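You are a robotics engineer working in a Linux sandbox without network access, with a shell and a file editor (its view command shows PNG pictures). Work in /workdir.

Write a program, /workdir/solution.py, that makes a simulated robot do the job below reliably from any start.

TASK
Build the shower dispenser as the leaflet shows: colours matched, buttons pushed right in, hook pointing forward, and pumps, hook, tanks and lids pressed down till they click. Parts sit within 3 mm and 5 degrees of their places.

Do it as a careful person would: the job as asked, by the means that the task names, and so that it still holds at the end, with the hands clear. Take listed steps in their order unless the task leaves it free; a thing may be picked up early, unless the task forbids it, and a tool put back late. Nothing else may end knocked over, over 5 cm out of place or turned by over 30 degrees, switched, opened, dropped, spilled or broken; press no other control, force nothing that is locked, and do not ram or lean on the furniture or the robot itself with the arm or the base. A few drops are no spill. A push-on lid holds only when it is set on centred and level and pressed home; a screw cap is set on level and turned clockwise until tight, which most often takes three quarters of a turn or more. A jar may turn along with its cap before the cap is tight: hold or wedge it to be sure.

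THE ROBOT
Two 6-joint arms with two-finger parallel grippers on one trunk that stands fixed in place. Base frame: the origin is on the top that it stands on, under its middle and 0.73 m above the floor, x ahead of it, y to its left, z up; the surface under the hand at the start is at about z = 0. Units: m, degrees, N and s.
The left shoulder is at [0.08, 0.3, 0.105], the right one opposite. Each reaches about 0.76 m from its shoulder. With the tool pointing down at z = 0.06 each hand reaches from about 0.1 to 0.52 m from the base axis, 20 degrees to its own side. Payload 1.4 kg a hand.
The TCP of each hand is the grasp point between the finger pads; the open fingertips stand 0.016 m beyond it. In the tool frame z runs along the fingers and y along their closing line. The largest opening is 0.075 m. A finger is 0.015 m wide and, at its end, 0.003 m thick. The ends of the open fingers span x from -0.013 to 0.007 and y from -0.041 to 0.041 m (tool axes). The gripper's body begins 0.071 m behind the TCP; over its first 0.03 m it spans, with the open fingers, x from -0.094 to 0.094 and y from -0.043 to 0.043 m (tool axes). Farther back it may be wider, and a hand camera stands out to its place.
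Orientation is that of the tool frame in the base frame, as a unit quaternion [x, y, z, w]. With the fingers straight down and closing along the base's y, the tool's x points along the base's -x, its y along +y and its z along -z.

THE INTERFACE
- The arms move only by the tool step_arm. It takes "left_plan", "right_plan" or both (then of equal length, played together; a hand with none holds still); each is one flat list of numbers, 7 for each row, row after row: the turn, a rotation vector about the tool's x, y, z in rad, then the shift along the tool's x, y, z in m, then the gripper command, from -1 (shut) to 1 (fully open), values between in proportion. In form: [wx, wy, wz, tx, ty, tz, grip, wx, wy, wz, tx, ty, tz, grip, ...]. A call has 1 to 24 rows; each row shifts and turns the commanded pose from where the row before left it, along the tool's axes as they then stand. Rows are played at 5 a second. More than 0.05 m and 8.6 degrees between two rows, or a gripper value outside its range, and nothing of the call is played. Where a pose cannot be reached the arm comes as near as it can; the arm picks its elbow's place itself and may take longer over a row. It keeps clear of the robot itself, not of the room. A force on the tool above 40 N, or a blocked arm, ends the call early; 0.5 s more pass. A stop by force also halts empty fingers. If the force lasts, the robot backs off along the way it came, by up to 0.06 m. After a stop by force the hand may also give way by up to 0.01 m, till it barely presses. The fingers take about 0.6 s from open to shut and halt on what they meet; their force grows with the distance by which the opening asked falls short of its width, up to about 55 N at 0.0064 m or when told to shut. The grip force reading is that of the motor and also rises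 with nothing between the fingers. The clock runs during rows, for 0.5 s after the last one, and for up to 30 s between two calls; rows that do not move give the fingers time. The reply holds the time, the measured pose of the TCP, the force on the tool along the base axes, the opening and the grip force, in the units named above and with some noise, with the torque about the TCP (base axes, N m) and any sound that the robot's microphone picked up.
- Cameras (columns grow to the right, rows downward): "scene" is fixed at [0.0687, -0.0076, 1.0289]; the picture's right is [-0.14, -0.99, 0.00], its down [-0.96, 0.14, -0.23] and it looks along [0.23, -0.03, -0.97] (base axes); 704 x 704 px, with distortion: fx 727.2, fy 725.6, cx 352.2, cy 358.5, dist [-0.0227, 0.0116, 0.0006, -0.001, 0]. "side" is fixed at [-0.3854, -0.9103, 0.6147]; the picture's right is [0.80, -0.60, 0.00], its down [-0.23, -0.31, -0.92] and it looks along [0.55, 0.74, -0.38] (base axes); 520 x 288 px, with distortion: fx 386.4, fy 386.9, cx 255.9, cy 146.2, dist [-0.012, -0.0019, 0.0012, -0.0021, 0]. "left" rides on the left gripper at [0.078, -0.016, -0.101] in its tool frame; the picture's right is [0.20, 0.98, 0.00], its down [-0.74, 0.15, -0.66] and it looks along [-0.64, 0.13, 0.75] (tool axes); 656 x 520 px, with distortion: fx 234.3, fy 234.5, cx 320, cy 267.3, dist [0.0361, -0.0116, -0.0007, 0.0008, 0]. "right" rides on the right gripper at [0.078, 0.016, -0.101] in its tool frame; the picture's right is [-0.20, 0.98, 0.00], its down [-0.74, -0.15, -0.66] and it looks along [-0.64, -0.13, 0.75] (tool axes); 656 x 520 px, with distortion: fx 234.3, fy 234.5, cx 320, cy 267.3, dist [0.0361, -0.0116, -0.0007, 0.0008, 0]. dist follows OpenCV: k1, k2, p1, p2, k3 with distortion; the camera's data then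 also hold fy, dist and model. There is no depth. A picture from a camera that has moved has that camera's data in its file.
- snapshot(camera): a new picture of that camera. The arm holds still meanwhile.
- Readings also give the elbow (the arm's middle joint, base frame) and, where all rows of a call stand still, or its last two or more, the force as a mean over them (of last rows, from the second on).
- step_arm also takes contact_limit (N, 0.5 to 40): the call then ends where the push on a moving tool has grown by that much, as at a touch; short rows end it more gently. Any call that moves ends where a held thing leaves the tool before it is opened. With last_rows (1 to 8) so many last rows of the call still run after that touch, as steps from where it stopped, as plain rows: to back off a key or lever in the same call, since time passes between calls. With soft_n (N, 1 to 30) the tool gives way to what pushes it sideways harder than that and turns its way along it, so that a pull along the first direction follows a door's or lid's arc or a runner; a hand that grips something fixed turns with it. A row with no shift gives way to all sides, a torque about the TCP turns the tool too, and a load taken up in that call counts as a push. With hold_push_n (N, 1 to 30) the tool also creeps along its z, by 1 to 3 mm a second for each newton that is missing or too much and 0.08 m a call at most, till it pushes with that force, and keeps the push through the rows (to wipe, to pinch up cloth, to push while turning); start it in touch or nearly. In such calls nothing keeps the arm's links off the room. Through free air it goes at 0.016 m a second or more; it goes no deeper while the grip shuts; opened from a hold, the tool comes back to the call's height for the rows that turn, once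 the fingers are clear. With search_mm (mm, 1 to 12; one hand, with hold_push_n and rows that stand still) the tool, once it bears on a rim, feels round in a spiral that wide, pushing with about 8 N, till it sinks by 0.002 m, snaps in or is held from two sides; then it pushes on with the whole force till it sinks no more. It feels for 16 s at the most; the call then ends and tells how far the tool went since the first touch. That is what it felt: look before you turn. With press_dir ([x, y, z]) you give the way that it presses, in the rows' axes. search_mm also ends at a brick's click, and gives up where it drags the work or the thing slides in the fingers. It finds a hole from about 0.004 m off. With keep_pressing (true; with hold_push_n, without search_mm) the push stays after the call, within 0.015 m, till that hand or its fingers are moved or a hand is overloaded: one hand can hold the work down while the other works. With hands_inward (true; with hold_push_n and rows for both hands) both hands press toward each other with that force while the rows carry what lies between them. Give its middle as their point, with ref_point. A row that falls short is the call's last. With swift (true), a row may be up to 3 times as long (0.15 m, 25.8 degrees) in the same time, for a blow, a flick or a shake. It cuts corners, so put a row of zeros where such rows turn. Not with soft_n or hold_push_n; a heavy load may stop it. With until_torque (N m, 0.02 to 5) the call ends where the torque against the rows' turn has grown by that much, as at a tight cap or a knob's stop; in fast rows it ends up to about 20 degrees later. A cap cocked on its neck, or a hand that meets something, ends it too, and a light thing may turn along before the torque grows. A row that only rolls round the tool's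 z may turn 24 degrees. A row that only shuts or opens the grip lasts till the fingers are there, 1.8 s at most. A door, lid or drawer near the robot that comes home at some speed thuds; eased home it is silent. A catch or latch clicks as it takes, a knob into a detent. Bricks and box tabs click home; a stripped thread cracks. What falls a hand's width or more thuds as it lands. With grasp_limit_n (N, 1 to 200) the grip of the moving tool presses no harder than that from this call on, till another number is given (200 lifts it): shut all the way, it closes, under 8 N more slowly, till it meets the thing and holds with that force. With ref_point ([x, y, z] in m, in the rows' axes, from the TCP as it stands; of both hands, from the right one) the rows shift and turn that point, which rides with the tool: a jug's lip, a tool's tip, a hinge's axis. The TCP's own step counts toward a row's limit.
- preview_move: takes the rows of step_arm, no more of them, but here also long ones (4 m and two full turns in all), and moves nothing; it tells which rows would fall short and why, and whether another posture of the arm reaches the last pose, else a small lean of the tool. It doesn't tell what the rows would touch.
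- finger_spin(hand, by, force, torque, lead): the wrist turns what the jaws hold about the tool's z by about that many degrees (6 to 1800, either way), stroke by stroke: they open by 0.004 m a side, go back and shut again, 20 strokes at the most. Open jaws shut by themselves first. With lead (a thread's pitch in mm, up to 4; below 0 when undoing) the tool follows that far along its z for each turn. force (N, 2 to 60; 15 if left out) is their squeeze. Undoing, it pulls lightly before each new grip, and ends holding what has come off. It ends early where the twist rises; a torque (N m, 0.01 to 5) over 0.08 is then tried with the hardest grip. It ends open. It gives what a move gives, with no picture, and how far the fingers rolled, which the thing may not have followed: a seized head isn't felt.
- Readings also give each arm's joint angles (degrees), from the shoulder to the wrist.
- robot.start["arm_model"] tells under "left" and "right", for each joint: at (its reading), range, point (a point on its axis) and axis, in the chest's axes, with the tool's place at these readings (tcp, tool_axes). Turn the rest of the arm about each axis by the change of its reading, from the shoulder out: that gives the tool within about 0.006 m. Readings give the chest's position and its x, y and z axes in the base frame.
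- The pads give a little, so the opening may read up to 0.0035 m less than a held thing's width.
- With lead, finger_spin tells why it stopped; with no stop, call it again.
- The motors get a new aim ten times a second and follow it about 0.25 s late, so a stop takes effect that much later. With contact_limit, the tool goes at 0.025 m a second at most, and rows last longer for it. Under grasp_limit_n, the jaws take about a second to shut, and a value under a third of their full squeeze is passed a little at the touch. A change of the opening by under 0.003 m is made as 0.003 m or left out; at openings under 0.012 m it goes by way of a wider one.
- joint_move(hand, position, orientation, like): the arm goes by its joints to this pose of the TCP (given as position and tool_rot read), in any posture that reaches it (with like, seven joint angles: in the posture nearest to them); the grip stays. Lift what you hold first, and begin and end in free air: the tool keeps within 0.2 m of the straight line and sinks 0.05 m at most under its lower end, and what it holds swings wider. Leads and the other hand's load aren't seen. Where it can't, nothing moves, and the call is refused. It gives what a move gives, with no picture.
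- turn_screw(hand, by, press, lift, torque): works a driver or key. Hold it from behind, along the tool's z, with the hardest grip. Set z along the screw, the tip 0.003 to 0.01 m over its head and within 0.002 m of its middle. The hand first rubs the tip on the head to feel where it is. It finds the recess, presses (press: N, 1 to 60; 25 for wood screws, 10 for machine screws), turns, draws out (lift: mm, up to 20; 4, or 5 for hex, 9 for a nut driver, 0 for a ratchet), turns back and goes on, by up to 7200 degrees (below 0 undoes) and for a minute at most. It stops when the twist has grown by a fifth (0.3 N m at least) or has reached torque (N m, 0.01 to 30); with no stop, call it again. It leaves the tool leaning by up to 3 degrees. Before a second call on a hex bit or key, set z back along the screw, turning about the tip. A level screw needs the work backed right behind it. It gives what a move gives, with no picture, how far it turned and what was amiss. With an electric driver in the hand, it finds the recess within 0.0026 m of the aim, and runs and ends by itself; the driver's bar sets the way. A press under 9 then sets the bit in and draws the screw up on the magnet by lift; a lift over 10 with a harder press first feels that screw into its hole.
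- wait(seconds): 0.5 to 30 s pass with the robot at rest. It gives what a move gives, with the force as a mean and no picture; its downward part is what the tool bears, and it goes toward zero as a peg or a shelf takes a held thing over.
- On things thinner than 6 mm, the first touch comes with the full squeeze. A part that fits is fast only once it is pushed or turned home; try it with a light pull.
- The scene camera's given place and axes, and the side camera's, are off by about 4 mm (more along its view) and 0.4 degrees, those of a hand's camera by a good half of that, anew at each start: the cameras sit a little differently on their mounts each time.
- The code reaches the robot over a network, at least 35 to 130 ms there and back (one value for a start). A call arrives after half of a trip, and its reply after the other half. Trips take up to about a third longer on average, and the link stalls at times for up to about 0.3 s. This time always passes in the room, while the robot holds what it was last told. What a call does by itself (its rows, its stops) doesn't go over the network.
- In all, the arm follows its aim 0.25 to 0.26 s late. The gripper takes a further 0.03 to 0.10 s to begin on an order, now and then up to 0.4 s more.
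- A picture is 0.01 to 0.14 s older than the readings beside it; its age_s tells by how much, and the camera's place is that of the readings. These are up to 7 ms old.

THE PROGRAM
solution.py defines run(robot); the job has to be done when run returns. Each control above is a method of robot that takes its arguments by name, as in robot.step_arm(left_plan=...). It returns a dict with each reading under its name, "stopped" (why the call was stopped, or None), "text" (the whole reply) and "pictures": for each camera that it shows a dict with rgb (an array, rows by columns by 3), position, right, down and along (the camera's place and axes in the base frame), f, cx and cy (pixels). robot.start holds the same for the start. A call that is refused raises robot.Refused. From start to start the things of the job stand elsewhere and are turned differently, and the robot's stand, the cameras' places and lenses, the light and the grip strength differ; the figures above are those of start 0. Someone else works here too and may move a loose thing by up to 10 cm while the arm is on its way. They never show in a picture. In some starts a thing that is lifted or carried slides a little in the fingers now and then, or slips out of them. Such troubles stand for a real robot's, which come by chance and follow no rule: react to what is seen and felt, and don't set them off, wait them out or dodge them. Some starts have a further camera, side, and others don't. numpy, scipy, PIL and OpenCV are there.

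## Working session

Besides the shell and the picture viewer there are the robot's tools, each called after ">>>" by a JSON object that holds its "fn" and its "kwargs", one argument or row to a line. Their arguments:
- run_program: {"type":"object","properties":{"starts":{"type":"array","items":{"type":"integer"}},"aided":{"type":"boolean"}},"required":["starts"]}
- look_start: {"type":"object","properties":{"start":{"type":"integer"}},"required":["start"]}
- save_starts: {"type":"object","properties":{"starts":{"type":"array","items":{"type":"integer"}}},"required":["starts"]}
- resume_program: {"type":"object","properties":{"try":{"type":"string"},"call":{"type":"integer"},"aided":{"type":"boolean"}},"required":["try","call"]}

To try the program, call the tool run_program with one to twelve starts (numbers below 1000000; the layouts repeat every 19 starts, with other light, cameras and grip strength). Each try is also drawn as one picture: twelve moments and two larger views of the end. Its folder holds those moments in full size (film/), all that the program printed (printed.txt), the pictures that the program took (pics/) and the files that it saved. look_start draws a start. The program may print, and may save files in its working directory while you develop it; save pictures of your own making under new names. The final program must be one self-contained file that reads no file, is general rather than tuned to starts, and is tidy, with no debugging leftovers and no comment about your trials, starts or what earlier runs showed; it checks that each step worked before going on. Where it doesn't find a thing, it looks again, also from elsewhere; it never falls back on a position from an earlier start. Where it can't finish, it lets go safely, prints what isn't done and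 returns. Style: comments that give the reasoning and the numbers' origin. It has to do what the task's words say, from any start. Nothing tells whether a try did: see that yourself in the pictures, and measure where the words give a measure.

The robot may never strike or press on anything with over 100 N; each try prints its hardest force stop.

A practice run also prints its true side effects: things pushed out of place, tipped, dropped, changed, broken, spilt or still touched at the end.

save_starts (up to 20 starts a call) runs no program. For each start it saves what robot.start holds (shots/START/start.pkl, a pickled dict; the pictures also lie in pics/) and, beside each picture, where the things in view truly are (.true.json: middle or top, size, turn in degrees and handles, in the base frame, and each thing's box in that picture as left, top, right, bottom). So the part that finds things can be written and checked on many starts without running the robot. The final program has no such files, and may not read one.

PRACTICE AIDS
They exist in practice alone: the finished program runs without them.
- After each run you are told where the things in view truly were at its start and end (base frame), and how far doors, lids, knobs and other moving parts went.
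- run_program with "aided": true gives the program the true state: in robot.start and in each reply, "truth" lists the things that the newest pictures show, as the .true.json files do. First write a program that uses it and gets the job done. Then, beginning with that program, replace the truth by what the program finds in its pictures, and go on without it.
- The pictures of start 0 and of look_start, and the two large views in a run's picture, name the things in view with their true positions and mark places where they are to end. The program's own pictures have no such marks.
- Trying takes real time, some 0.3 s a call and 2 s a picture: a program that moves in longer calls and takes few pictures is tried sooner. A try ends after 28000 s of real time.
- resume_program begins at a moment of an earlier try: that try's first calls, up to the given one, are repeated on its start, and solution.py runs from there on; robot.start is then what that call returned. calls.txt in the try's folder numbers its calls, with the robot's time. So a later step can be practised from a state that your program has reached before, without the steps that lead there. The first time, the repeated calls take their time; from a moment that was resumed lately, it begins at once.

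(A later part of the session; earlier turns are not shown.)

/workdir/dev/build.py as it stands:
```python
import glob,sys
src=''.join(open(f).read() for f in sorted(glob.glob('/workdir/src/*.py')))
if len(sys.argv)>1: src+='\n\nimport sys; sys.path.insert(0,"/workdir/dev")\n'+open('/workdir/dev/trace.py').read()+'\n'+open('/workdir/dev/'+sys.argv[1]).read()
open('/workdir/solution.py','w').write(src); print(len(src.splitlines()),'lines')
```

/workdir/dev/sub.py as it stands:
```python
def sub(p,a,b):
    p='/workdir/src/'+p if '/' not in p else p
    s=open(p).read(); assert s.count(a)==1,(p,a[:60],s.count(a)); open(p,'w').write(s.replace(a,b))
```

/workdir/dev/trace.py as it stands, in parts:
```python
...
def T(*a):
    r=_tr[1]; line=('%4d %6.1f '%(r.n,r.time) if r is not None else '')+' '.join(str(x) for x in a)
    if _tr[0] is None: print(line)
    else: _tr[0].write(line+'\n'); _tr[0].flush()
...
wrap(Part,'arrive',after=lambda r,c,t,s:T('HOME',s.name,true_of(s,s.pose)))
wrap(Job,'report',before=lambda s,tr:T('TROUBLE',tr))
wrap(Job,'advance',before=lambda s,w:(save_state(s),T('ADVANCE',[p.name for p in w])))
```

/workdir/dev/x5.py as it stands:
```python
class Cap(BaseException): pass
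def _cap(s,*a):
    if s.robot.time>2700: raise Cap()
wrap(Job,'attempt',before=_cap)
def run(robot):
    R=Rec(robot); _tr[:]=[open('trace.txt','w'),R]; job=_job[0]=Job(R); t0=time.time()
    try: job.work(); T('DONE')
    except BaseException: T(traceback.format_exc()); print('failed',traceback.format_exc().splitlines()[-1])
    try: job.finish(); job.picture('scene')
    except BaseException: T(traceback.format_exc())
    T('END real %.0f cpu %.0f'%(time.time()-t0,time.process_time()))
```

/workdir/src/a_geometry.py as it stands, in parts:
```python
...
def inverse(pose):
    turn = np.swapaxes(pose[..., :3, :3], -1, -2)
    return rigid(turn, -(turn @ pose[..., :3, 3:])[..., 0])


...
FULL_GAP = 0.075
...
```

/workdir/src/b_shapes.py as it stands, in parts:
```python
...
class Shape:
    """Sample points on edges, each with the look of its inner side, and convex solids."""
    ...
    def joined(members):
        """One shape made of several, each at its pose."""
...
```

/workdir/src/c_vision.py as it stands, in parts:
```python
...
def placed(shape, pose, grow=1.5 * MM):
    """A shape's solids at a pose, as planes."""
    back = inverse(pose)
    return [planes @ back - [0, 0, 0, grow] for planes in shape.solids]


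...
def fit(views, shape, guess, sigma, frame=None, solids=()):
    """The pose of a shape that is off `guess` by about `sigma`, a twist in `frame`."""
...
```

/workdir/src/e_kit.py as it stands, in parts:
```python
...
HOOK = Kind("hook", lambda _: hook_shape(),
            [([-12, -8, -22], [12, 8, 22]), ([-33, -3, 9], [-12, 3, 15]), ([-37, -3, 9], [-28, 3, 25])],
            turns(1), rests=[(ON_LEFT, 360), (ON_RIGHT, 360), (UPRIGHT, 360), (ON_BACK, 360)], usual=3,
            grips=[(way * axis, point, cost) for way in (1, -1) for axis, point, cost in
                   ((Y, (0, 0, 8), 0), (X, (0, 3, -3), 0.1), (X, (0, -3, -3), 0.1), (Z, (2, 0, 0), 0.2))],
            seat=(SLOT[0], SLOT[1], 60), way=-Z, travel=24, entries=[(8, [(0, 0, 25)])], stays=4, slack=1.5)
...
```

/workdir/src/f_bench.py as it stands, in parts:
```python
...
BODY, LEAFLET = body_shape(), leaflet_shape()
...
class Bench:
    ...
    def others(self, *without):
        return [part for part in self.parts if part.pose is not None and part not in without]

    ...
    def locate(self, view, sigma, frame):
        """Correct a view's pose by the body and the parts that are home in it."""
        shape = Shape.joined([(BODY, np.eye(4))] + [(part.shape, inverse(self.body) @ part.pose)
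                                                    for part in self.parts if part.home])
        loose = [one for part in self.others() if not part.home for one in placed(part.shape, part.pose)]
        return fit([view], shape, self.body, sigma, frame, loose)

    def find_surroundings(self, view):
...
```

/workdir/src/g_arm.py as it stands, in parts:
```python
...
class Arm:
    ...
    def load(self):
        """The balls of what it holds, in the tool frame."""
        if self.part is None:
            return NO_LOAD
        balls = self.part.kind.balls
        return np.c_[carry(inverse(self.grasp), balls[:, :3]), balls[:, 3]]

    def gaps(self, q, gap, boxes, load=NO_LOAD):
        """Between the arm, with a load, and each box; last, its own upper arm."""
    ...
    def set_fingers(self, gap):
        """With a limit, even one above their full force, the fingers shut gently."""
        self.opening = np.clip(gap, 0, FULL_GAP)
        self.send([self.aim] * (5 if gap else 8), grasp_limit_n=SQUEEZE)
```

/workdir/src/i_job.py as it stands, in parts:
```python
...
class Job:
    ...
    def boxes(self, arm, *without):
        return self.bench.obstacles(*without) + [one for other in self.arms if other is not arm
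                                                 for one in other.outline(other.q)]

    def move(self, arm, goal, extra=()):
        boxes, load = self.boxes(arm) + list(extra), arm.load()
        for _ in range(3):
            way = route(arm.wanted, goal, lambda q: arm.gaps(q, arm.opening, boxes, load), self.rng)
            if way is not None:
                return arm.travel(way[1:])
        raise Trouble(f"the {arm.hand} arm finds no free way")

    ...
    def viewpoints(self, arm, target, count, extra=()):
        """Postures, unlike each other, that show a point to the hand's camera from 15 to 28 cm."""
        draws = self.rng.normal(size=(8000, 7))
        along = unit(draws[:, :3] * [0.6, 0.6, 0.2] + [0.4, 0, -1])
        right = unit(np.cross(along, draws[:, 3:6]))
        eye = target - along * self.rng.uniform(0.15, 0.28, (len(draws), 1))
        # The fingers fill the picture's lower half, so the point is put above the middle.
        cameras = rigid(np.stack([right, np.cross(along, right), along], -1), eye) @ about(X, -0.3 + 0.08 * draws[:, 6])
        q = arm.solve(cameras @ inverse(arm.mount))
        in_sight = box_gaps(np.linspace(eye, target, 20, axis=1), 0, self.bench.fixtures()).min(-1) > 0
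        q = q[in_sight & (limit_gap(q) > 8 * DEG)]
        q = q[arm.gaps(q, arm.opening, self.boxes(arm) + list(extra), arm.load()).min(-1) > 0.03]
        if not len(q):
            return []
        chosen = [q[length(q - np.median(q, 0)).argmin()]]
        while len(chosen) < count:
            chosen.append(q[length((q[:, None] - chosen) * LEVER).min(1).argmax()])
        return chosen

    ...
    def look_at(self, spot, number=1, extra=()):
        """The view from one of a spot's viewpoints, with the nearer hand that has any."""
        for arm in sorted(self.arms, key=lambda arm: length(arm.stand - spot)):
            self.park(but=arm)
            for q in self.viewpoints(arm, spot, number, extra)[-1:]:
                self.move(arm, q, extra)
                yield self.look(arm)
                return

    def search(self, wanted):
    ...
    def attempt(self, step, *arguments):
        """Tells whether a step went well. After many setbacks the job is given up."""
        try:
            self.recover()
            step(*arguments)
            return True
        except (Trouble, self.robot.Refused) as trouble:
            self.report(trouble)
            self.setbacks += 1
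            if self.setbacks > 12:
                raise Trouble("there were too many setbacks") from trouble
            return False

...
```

View /workdir/v/a.png

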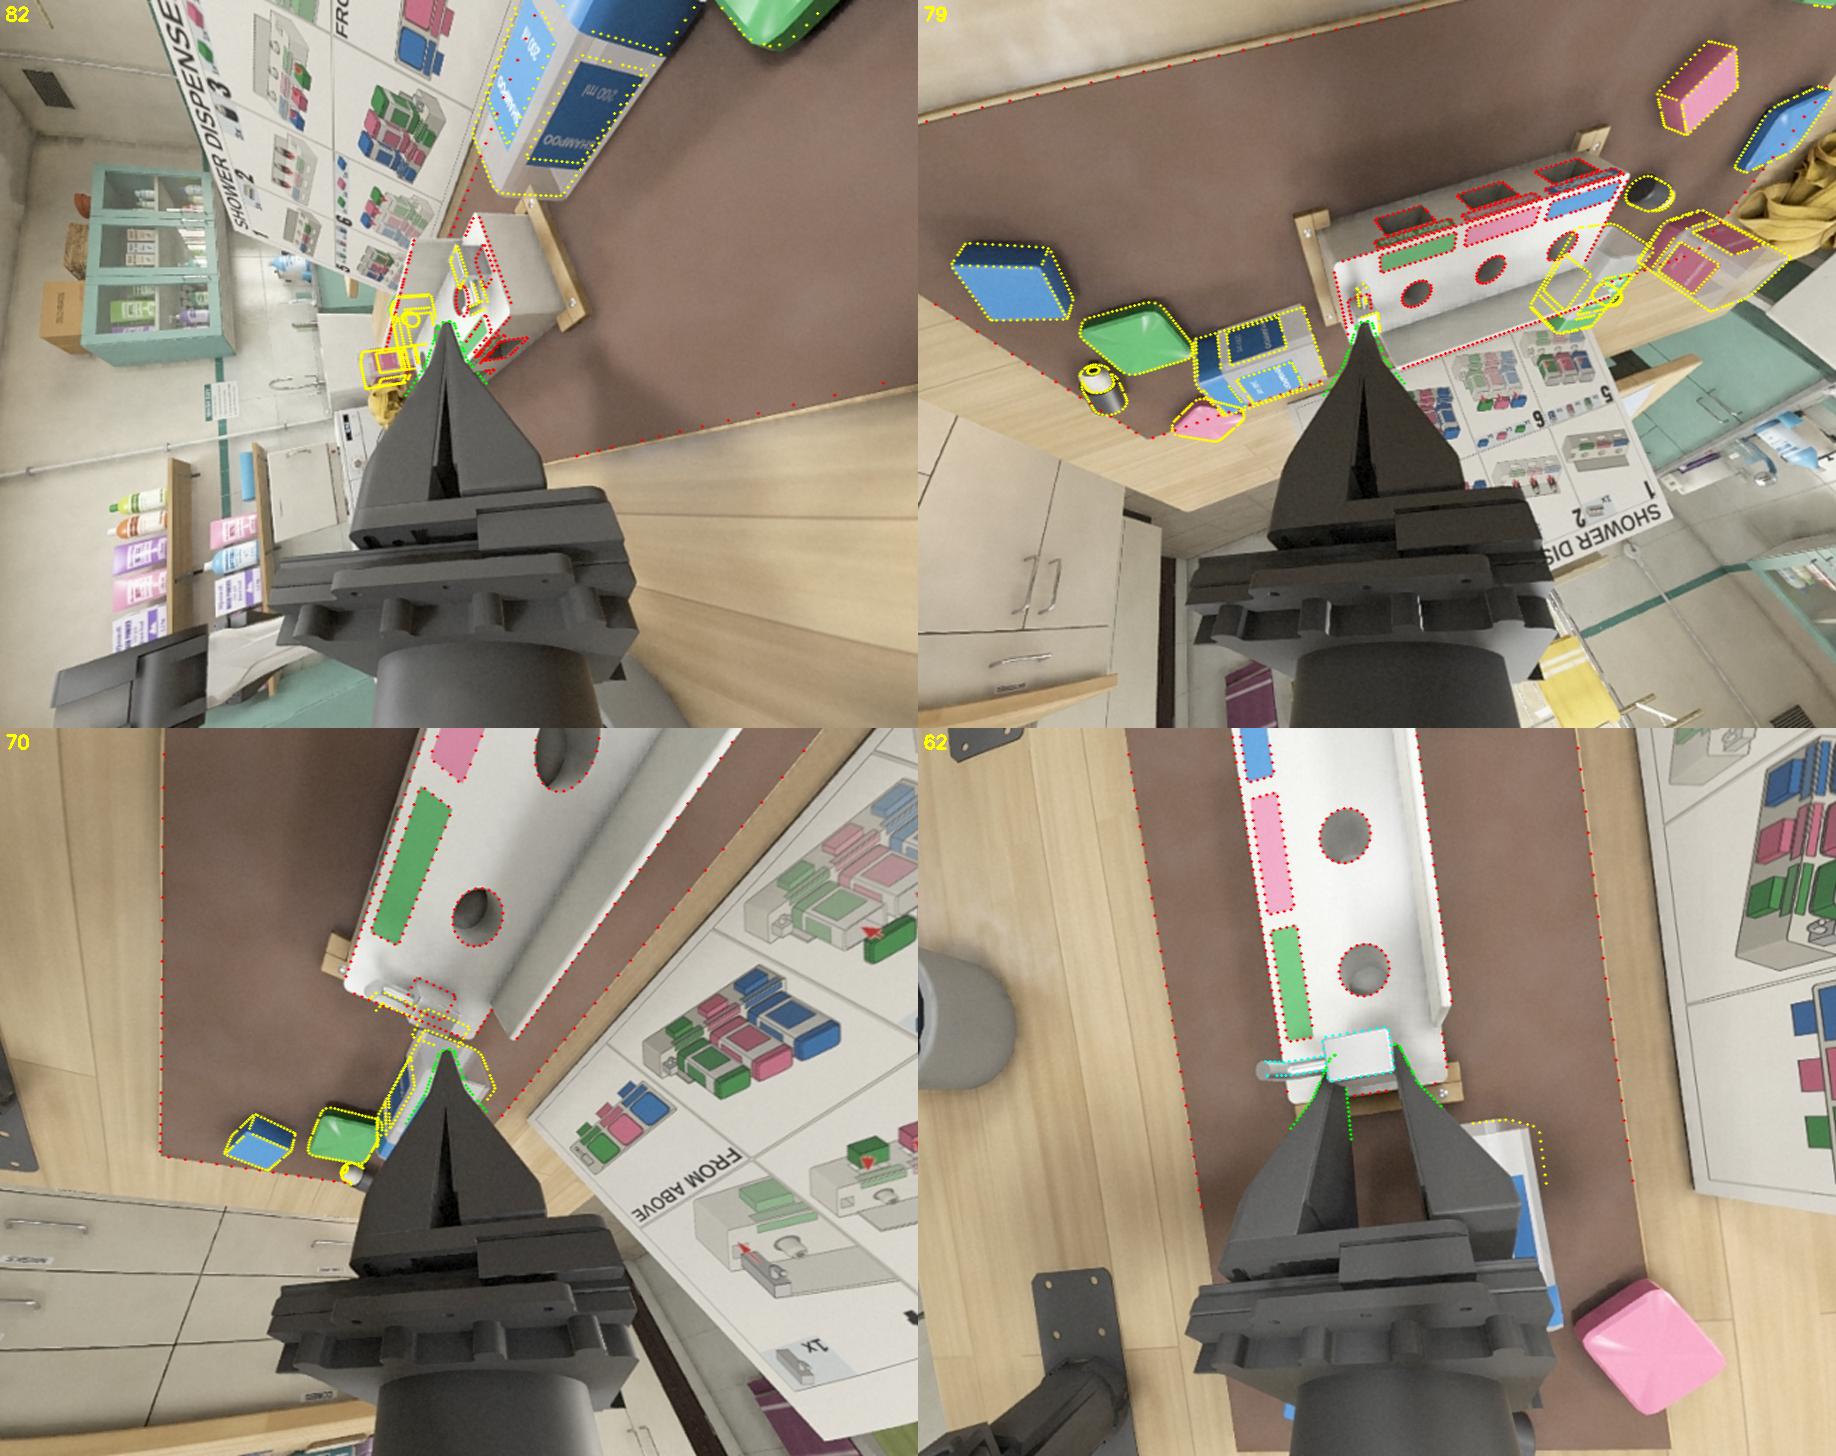

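```bash
cd /workdir/dev; python3 - <<'E'
from sub import sub
sub('f_bench.py','''        """Correct a view's pose by the body and the parts that are home in it."""
        shape = Shape.joined([(BODY, np.eye(4))] + [(part.shape, inverse(self.body) @ part.pose)
                                                    for part in self.parts if part.home])
        loose = [one for part in self.others() if not part.home for one in placed(part.shape, part.pose)]
        return fit([view], shape, self.body, sigma, frame, loose)
''','''        """Correct a view's pose by the body and the parts that are home in it, but for the faint hook."""
        home = [part for part in self.parts if part.home and part.kind is not HOOK]
        shape = Shape.joined([(BODY, np.eye(4))] + [(part.shape, inverse(self.body) @ part.pose) for part in home])
        rest = [one for part in self.others(*home) for one in placed(part.shape, part.pose)]
        return fit([view], shape, self.body, sigma, frame, rest)
''')
sub('i_job.py',"q = q[arm.gaps(q, arm.opening, self.boxes(arm) + list(extra), arm.load()).min(-1) > 0.03]",
 "q = q[arm.gaps(q, FULL_GAP, self.boxes(arm) + list(extra)).min(-1) > 0.03]")
sub('i_job.py','''                self.move(arm, q, extra)
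                yield''','''                self.move(arm, q, extra)
                if arm.opening < FULL_GAP:
                    arm.set_fingers(FULL_GAP)
                yield''')
sub('i_job.py',"except (Trouble, self.robot.Refused) as trouble:\n            self.report","except Exception as trouble:  # also a refused call, or sums that fail on an odd picture\n            self.report")
sub('/workdir/dev/trace.py',"before=lambda s,tr:T('TROUBLE',tr))","before=lambda s,tr:T('TROUBLE',tr,'' if isinstance(tr,Trouble) else traceback.format_exc()))")
sub('/workdir/dev/x5.py',"2700","2900")
E
python3 build.py x5.py
```

```text
2166 lines
```

>>> {"fn": "run_program", "kwargs": {
  "starts": [20,24,31,35],
  "aided": true
}}

```text
start 20: the program ran to its end; ended at 1589 s after 680 calls; force stops 0; side effects: none; picture: runs/020_start20/film.png
truly, at the start (base frame, m): blue push button middle [0.226, -0.324, 0.023], turned -95.0 degrees; pink push button middle [0.218, 0.113, 0.023], turned -90.0 degrees; green push button middle [0.252, 0.262, 0.023], turned -32.0 degrees; pump unit middle [0.415, -0.134, 0.024], turned -130.0 degrees; blue shampoo tank middle [0.42, -0.199, 0.039], turned -2.0 degrees; blue tank lid middle [0.322, 0.28, 0.021], turned -90.0 degrees; pump unit middle [0.406, -0.08, 0.024], turned -160.0 degrees; pink conditioner tank middle [0.455, 0.279, 0.039], turned -35.0 degrees; pink tank lid middle [0.352, -0.407, 0.016], turned -162.0 degrees; pump unit middle [0.488, -0.26, 0.012], turned 54.0 degrees; green body wash tank middle [0.393, 0.173, 0.039], turned 174.0 degrees; green tank lid middle [0.308, -0.319, 0.021], turned 180.0 degrees; flannel hook middle [0.277, -0.196, 0.02], turned -80.0 degrees; small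 yellow t-shirt middle [0.407, 0.479, 0.028], its own corners (two of the hem, then the upper outer ends) [[0.344, 0.497, 0.002], [0.373, 0.41, 0.002], [0.403, 0.383, 0.001], [0.363, 0.561, 0.001]], the middle of its top edge [0.507, 0.458, 0.002], 20% lying open; dispenser body middle [0.318, -0.038, 0.057], turned -90.0 degrees; brown work board middle [0.322, -0.025, 0.01], turned -90.0 degrees
truly, at the end (base frame, m): blue push button middle [0.28, 0.039, 0.037], turned 90.0 degrees; pink push button middle [0.281, -0.024, 0.037], turned -90.0 degrees; green push button middle [0.281, -0.089, 0.037], turned -90.0 degrees; pump unit middle [0.326, -0.089, 0.055], turned 177.0 degrees; blue shampoo tank middle [0.326, 0.039, 0.11], turned 180.0 degrees; blue tank lid middle [0.326, 0.039, 0.16], turned 90.0 degrees; pump unit middle [0.326, 0.039, 0.055], turned -141.0 degrees; pink conditioner tank middle [0.326, -0.025, 0.11], turned 90.0 degrees; pink tank lid middle [0.326, -0.025, 0.16], turned 0.0 degrees; pump unit middle [0.326, -0.025, 0.055], turned 47.0 degrees; green body wash tank middle [0.326, -0.089, 0.11], turned 179.0 degrees; green tank lid middle [0.326, -0.089, 0.16], turned 0.0 degrees; flannel hook middle [0.31, -0.135, 0.062], turned -90.0 degrees
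Setback: the left arm is held up.
The dispenser is built.

start 24: the program ran to its end; ended at 1368 s after 591 calls; force stops 0; side effects: none; picture: runs/020_start24/film.png
truly, at the start (base frame, m): blue push button middle [0.186, -0.42, 0.023], turned -8.0 degrees; pink push button middle [0.227, 0.078, 0.023], turned 151.0 degrees; green push button middle [0.237, 0.185, 0.023], turned -90.0 degrees; pump unit middle [0.474, 0.017, 0.018], turned 42.0 degrees; blue shampoo tank middle [0.401, -0.286, 0.039], turned -94.0 degrees; blue tank lid middle [0.309, 0.22, 0.021], turned 88.0 degrees; pump unit middle [0.438, -0.135, 0.024], turned -129.0 degrees; pink conditioner tank middle [0.434, 0.187, 0.039], turned -82.0 degrees; pink tank lid middle [0.398, -0.418, 0.021], turned 116.0 degrees; pump unit middle [0.322, -0.265, 0.035], turned -90.0 degrees; green body wash tank middle [0.412, 0.105, 0.06], turned -90.0 degrees; green tank lid middle [0.322, -0.35, 0.021], turned -90.0 degrees; flannel hook middle [0.276, -0.257, 0.02], turned 73.0 degrees; small yellow t-shirt middle [0.407, 0.429, 0.028], its own corners (two of the hem, then the upper outer ends) [[0.344, 0.447, 0.002], [0.373, 0.36, 0.002], [0.403, 0.333, 0.001], [0.363, 0.511, 0.001]], the middle of its top edge [0.507, 0.408, 0.002], 20% lying open; dispenser body middle [0.318, -0.088, 0.057], turned -90.0 degrees; brown work board middle [0.322, -0.075, 0.01], turned -90.0 degrees
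truly, at the end (base frame, m): blue push button middle [0.28, -0.011, 0.037], turned 90.0 degrees; pink push button middle [0.28, -0.075, 0.037], turned 90.0 degrees; green push button middle [0.28, -0.139, 0.037], turned -90.0 degrees; blue shampoo tank middle [0.325, -0.011, 0.11], turned 178.0 degrees; blue tank lid middle [0.325, -0.011, 0.16], turned 88.0 degrees; pump unit middle [0.325, -0.011, 0.055], turned -154.0 degrees; pink conditioner tank middle [0.325, -0.075, 0.11], turned -90.0 degrees; pink tank lid middle [0.325, -0.075, 0.16], turned -180.0 degrees; pump unit middle [0.325, -0.139, 0.055], turned 60.0 degrees; green body wash tank middle [0.325, -0.139, 0.11], turned 180.0 degrees; green tank lid middle [0.325, -0.139, 0.16], turned 90.0 degrees; flannel hook middle [0.309, -0.185, 0.062], turned -90.0 degrees
Setback: the left arm was stopped (out of reach).
Setback: the green button is not in its seat.
The dispenser is built.

start 31: the program ran to its end; ended at 1442 s after 621 calls; force stops 0; side effects: none; picture: runs/020_start31/film.png
truly, at the start (base frame, m): blue push button middle [0.288, -0.363, 0.023], turned -170.0 degrees; pink push button middle [0.271, 0.116, 0.023], turned -60.0 degrees; green push button middle [0.195, 0.258, 0.023], turned -41.0 degrees; pump unit middle [0.418, -0.132, 0.024], turned -134.0 degrees; blue shampoo tank middle [0.337, -0.199, 0.039], turned 164.0 degrees; blue tank lid middle [0.322, 0.28, 0.021], turned -90.0 degrees; pump unit middle [0.362, 0.147, 0.024], turned 107.0 degrees; pink conditioner tank middle [0.431, 0.287, 0.039], turned -104.0 degrees; pink tank lid middle [0.412, -0.325, 0.021], turned -90.0 degrees; pump unit middle [0.42, -0.381, 0.024], turned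 -128.0 degrees; green body wash tank middle [0.432, 0.123, 0.039], turned 40.0 degrees; green tank lid middle [0.322, -0.3, 0.021], turned -90.0 degrees; flannel hook middle [0.227, -0.28, 0.02], turned 149.0 degrees; small yellow t-shirt middle [0.407, 0.479, 0.028], its own corners (two of the hem, then the upper outer ends) [[0.344, 0.497, 0.002], [0.373, 0.41, 0.002], [0.403, 0.383, 0.001], [0.363, 0.561, 0.001]], the middle of its top edge [0.507, 0.458, 0.002], 20% lying open; dispenser body middle [0.318, -0.038, 0.057], turned -90.0 degrees; brown work board middle [0.322, -0.025, 0.01], turned -90.0 degrees
truly, at the end (base frame, m): blue push button middle [0.28, 0.039, 0.037], turned 90.0 degrees; pink push button middle [0.28, -0.026, 0.037], turned -90.0 degrees; green push button middle [0.28, -0.089, 0.037], turned -90.0 degrees; blue shampoo tank middle [0.325, 0.039, 0.11], turned 180.0 degrees; blue tank lid middle [0.325, 0.039, 0.16], turned 180.0 degrees; pump unit middle [0.325, 0.039, 0.055], turned 156.0 degrees; pink conditioner tank middle [0.325, -0.025, 0.11], turned -90.0 degrees; pink tank lid middle [0.325, -0.025, 0.16], turned 90.0 degrees; pump unit middle [0.325, -0.089, 0.055], turned 157.0 degrees; green body wash tank middle [0.325, -0.089, 0.11], turned 179.0 degrees; green tank lid middle [0.325, -0.089, 0.16], turned -90.0 degrees; flannel hook middle [0.31, -0.136, 0.062], turned -90.0 degrees
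truly, parts that move: teal gift box inner wall turns from 90 (shut) to 0 (open) degrees: -0 at the start, -0 to -0 on the way, -0 at the end
The dispenser is built.

start 35: the program ran to its end; ended at 2124 s after 856 calls; force stops 1, the hardest at 40 N; side effects: none; picture: runs/020_start35/film.png
truly, at the start (base frame, m): blue push button middle [0.187, -0.495, 0.023], turned 79.0 degrees; pink push button middle [0.251, -0.036, 0.023], turned -161.0 degrees; green push button middle [0.237, 0.085, 0.023], turned -90.0 degrees; pump unit middle [0.404, -0.242, 0.024], turned 64.0 degrees; blue shampoo tank middle [0.45, -0.429, 0.039], turned 1.0 degrees; blue tank lid middle [0.295, 0.146, 0.021], turned 174.0 degrees; pump unit middle [0.409, -0.176, 0.024], turned 106.0 degrees; pink conditioner tank middle [0.356, 0.051, 0.039], turned -73.0 degrees; pink tank lid middle [0.436, -0.503, 0.021], turned -81.0 degrees; pump unit middle [0.324, -0.509, 0.024], turned 154.0 degrees; green body wash tank middle [0.445, -0.057, 0.04], turned -157.0 degrees; green tank lid middle [0.322, -0.45, 0.021], turned -90.0 degrees; flannel hook middle [0.256, -0.385, 0.02], turned -147.0 degrees; small yellow t-shirt middle [0.407, 0.329, 0.028], its own corners (two of the hem, then the upper outer ends) [[0.344, 0.347, 0.002], [0.373, 0.26, 0.002], [0.403, 0.233, 0.001], [0.363, 0.411, 0.001]], the middle of its top edge [0.507, 0.308, 0.002], 20% lying open; dispenser body middle [0.318, -0.188, 0.057], turned -90.0 degrees; brown work board middle [0.322, -0.175, 0.01], turned -90.0 degrees
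truly, at the end (base frame, m): blue push button middle [0.281, -0.112, 0.037], turned 90.0 degrees; pink push button middle [0.281, -0.176, 0.037], turned -90.0 degrees; green push button middle [0.281, -0.24, 0.037], turned -90.0 degrees; pump unit middle [0.326, -0.176, 0.055], turned 136.0 degrees; blue shampoo tank middle [0.338, 0.035, 0.039], turned 89.0 degrees; blue tank lid middle [0.295, 0.146, 0.021], turned 174.0 degrees; pump unit middle [0.326, -0.24, 0.055], turned 139.0 degrees; pink conditioner tank middle [0.228, 0.047, 0.039], turned 156.0 degrees; pink tank lid middle [0.436, -0.503, 0.021], turned -81.0 degrees; pump unit middle [0.326, -0.112, 0.055], turned 151.0 degrees; green body wash tank middle [0.325, -0.24, 0.111], turned 89.0 degrees; green tank lid middle [0.322, -0.45, 0.021], turned -90.0 degrees; flannel hook middle [0.31, -0.286, 0.062], turned -91.0 degrees
Setback: the pink button is not in its seat.
Setback: the left arm cannot reach along a straight move.
Setback: the left arm is held up.
Setback: the left arm cannot reach along a straight move.
Setback: the left arm cannot reach along a straight move.
Setback: the left arm is held up.
Setback: the left arm was stopped (stopped in row 1 (left hand): the force on the tool passed its limit at 40 N (the readings are from after the stop); the commanded pose is now the measured one).
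Setback: the pink tank is not where it was.
Setback: the pink tank is not to be found.
Setback: the pink tank is not to be found.
Setback: the pink tank is not to be found.
Setback: the pink tank is not where it was.
Setback: the right arm is held up.
failed <run_path>.Trouble: there were too many setbacks
Not done: pink tank, blue lid, pink lid, green lid.
```

```bash
cd /workdir/dev; grep -E "TROUBLE|HOME|END" ../runs/020_start35/trace.txt | cut -c1-150
```

```text
  80  208.4 HOME pump true [ 7. 77. 55.] tilt 0 yaw 151.0, est-true [0.5 0.  0. ]
 127  305.2 HOME pump true [  7. -51.  55.] tilt 0 yaw 139.0, est-true [0.5 0.  0. ]
 174  407.9 HOME pump true [ 7. 13. 55.] tilt 0 yaw 136.0, est-true [0.5 0.  0. ]
 220  496.5 HOME blue button true [-38.  77.  37.] tilt 0 yaw 90.0, est-true [0. 0. 1.]
 262  588.1 TROUBLE the pink button is not in its seat 
 319  715.5 HOME green button true [-37. -52.  37.] tilt 0 yaw -90.0, est-true [-1.  1.  1.]
 330  748.9 HOME pink button true [-37.  13.  37.] tilt 0 yaw -90.0, est-true [-1.  0.  1.]
 383  864.5 HOME hook true [ -8. -97.  62.] tilt 0 yaw -91.0, est-true [ 0.  -0.5 -0.5]
 436  983.4 HOME blue tank true [  8.  77. 110.] tilt 0 yaw -90.0, est-true [-0.5  0.  -0.5]
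 491 1112.5 HOME green tank true [  8. -51. 110.] tilt 0 yaw 90.0, est-true [-0.5  0.  -0.5]
 529 1198.0 TROUBLE the left arm cannot reach along a straight move 
 563 1279.8 TROUBLE the left arm is held up 
 597 1359.9 TROUBLE the left arm cannot reach along a straight move 
 627 1430.9 TROUBLE the left arm cannot reach along a straight move 
 668 1527.3 TROUBLE the left arm is held up 
 678 1547.1 TROUBLE the left arm was stopped (stopped in row 1 (left hand): the force on the tool passed its limit at 40 N (the readings are from afte
 684 1565.6 TROUBLE the pink tank is not where it was 
 720 1685.2 TROUBLE the pink tank is not to be found 
 757 1802.8 TROUBLE the pink tank is not to be found 
 794 1919.8 TROUBLE the pink tank is not to be found 
 819 1994.2 TROUBLE the pink tank is not where it was 
 852 2112.3 TROUBLE the right arm is held up 
 856 2124.2 END real 3346 cpu 199
```

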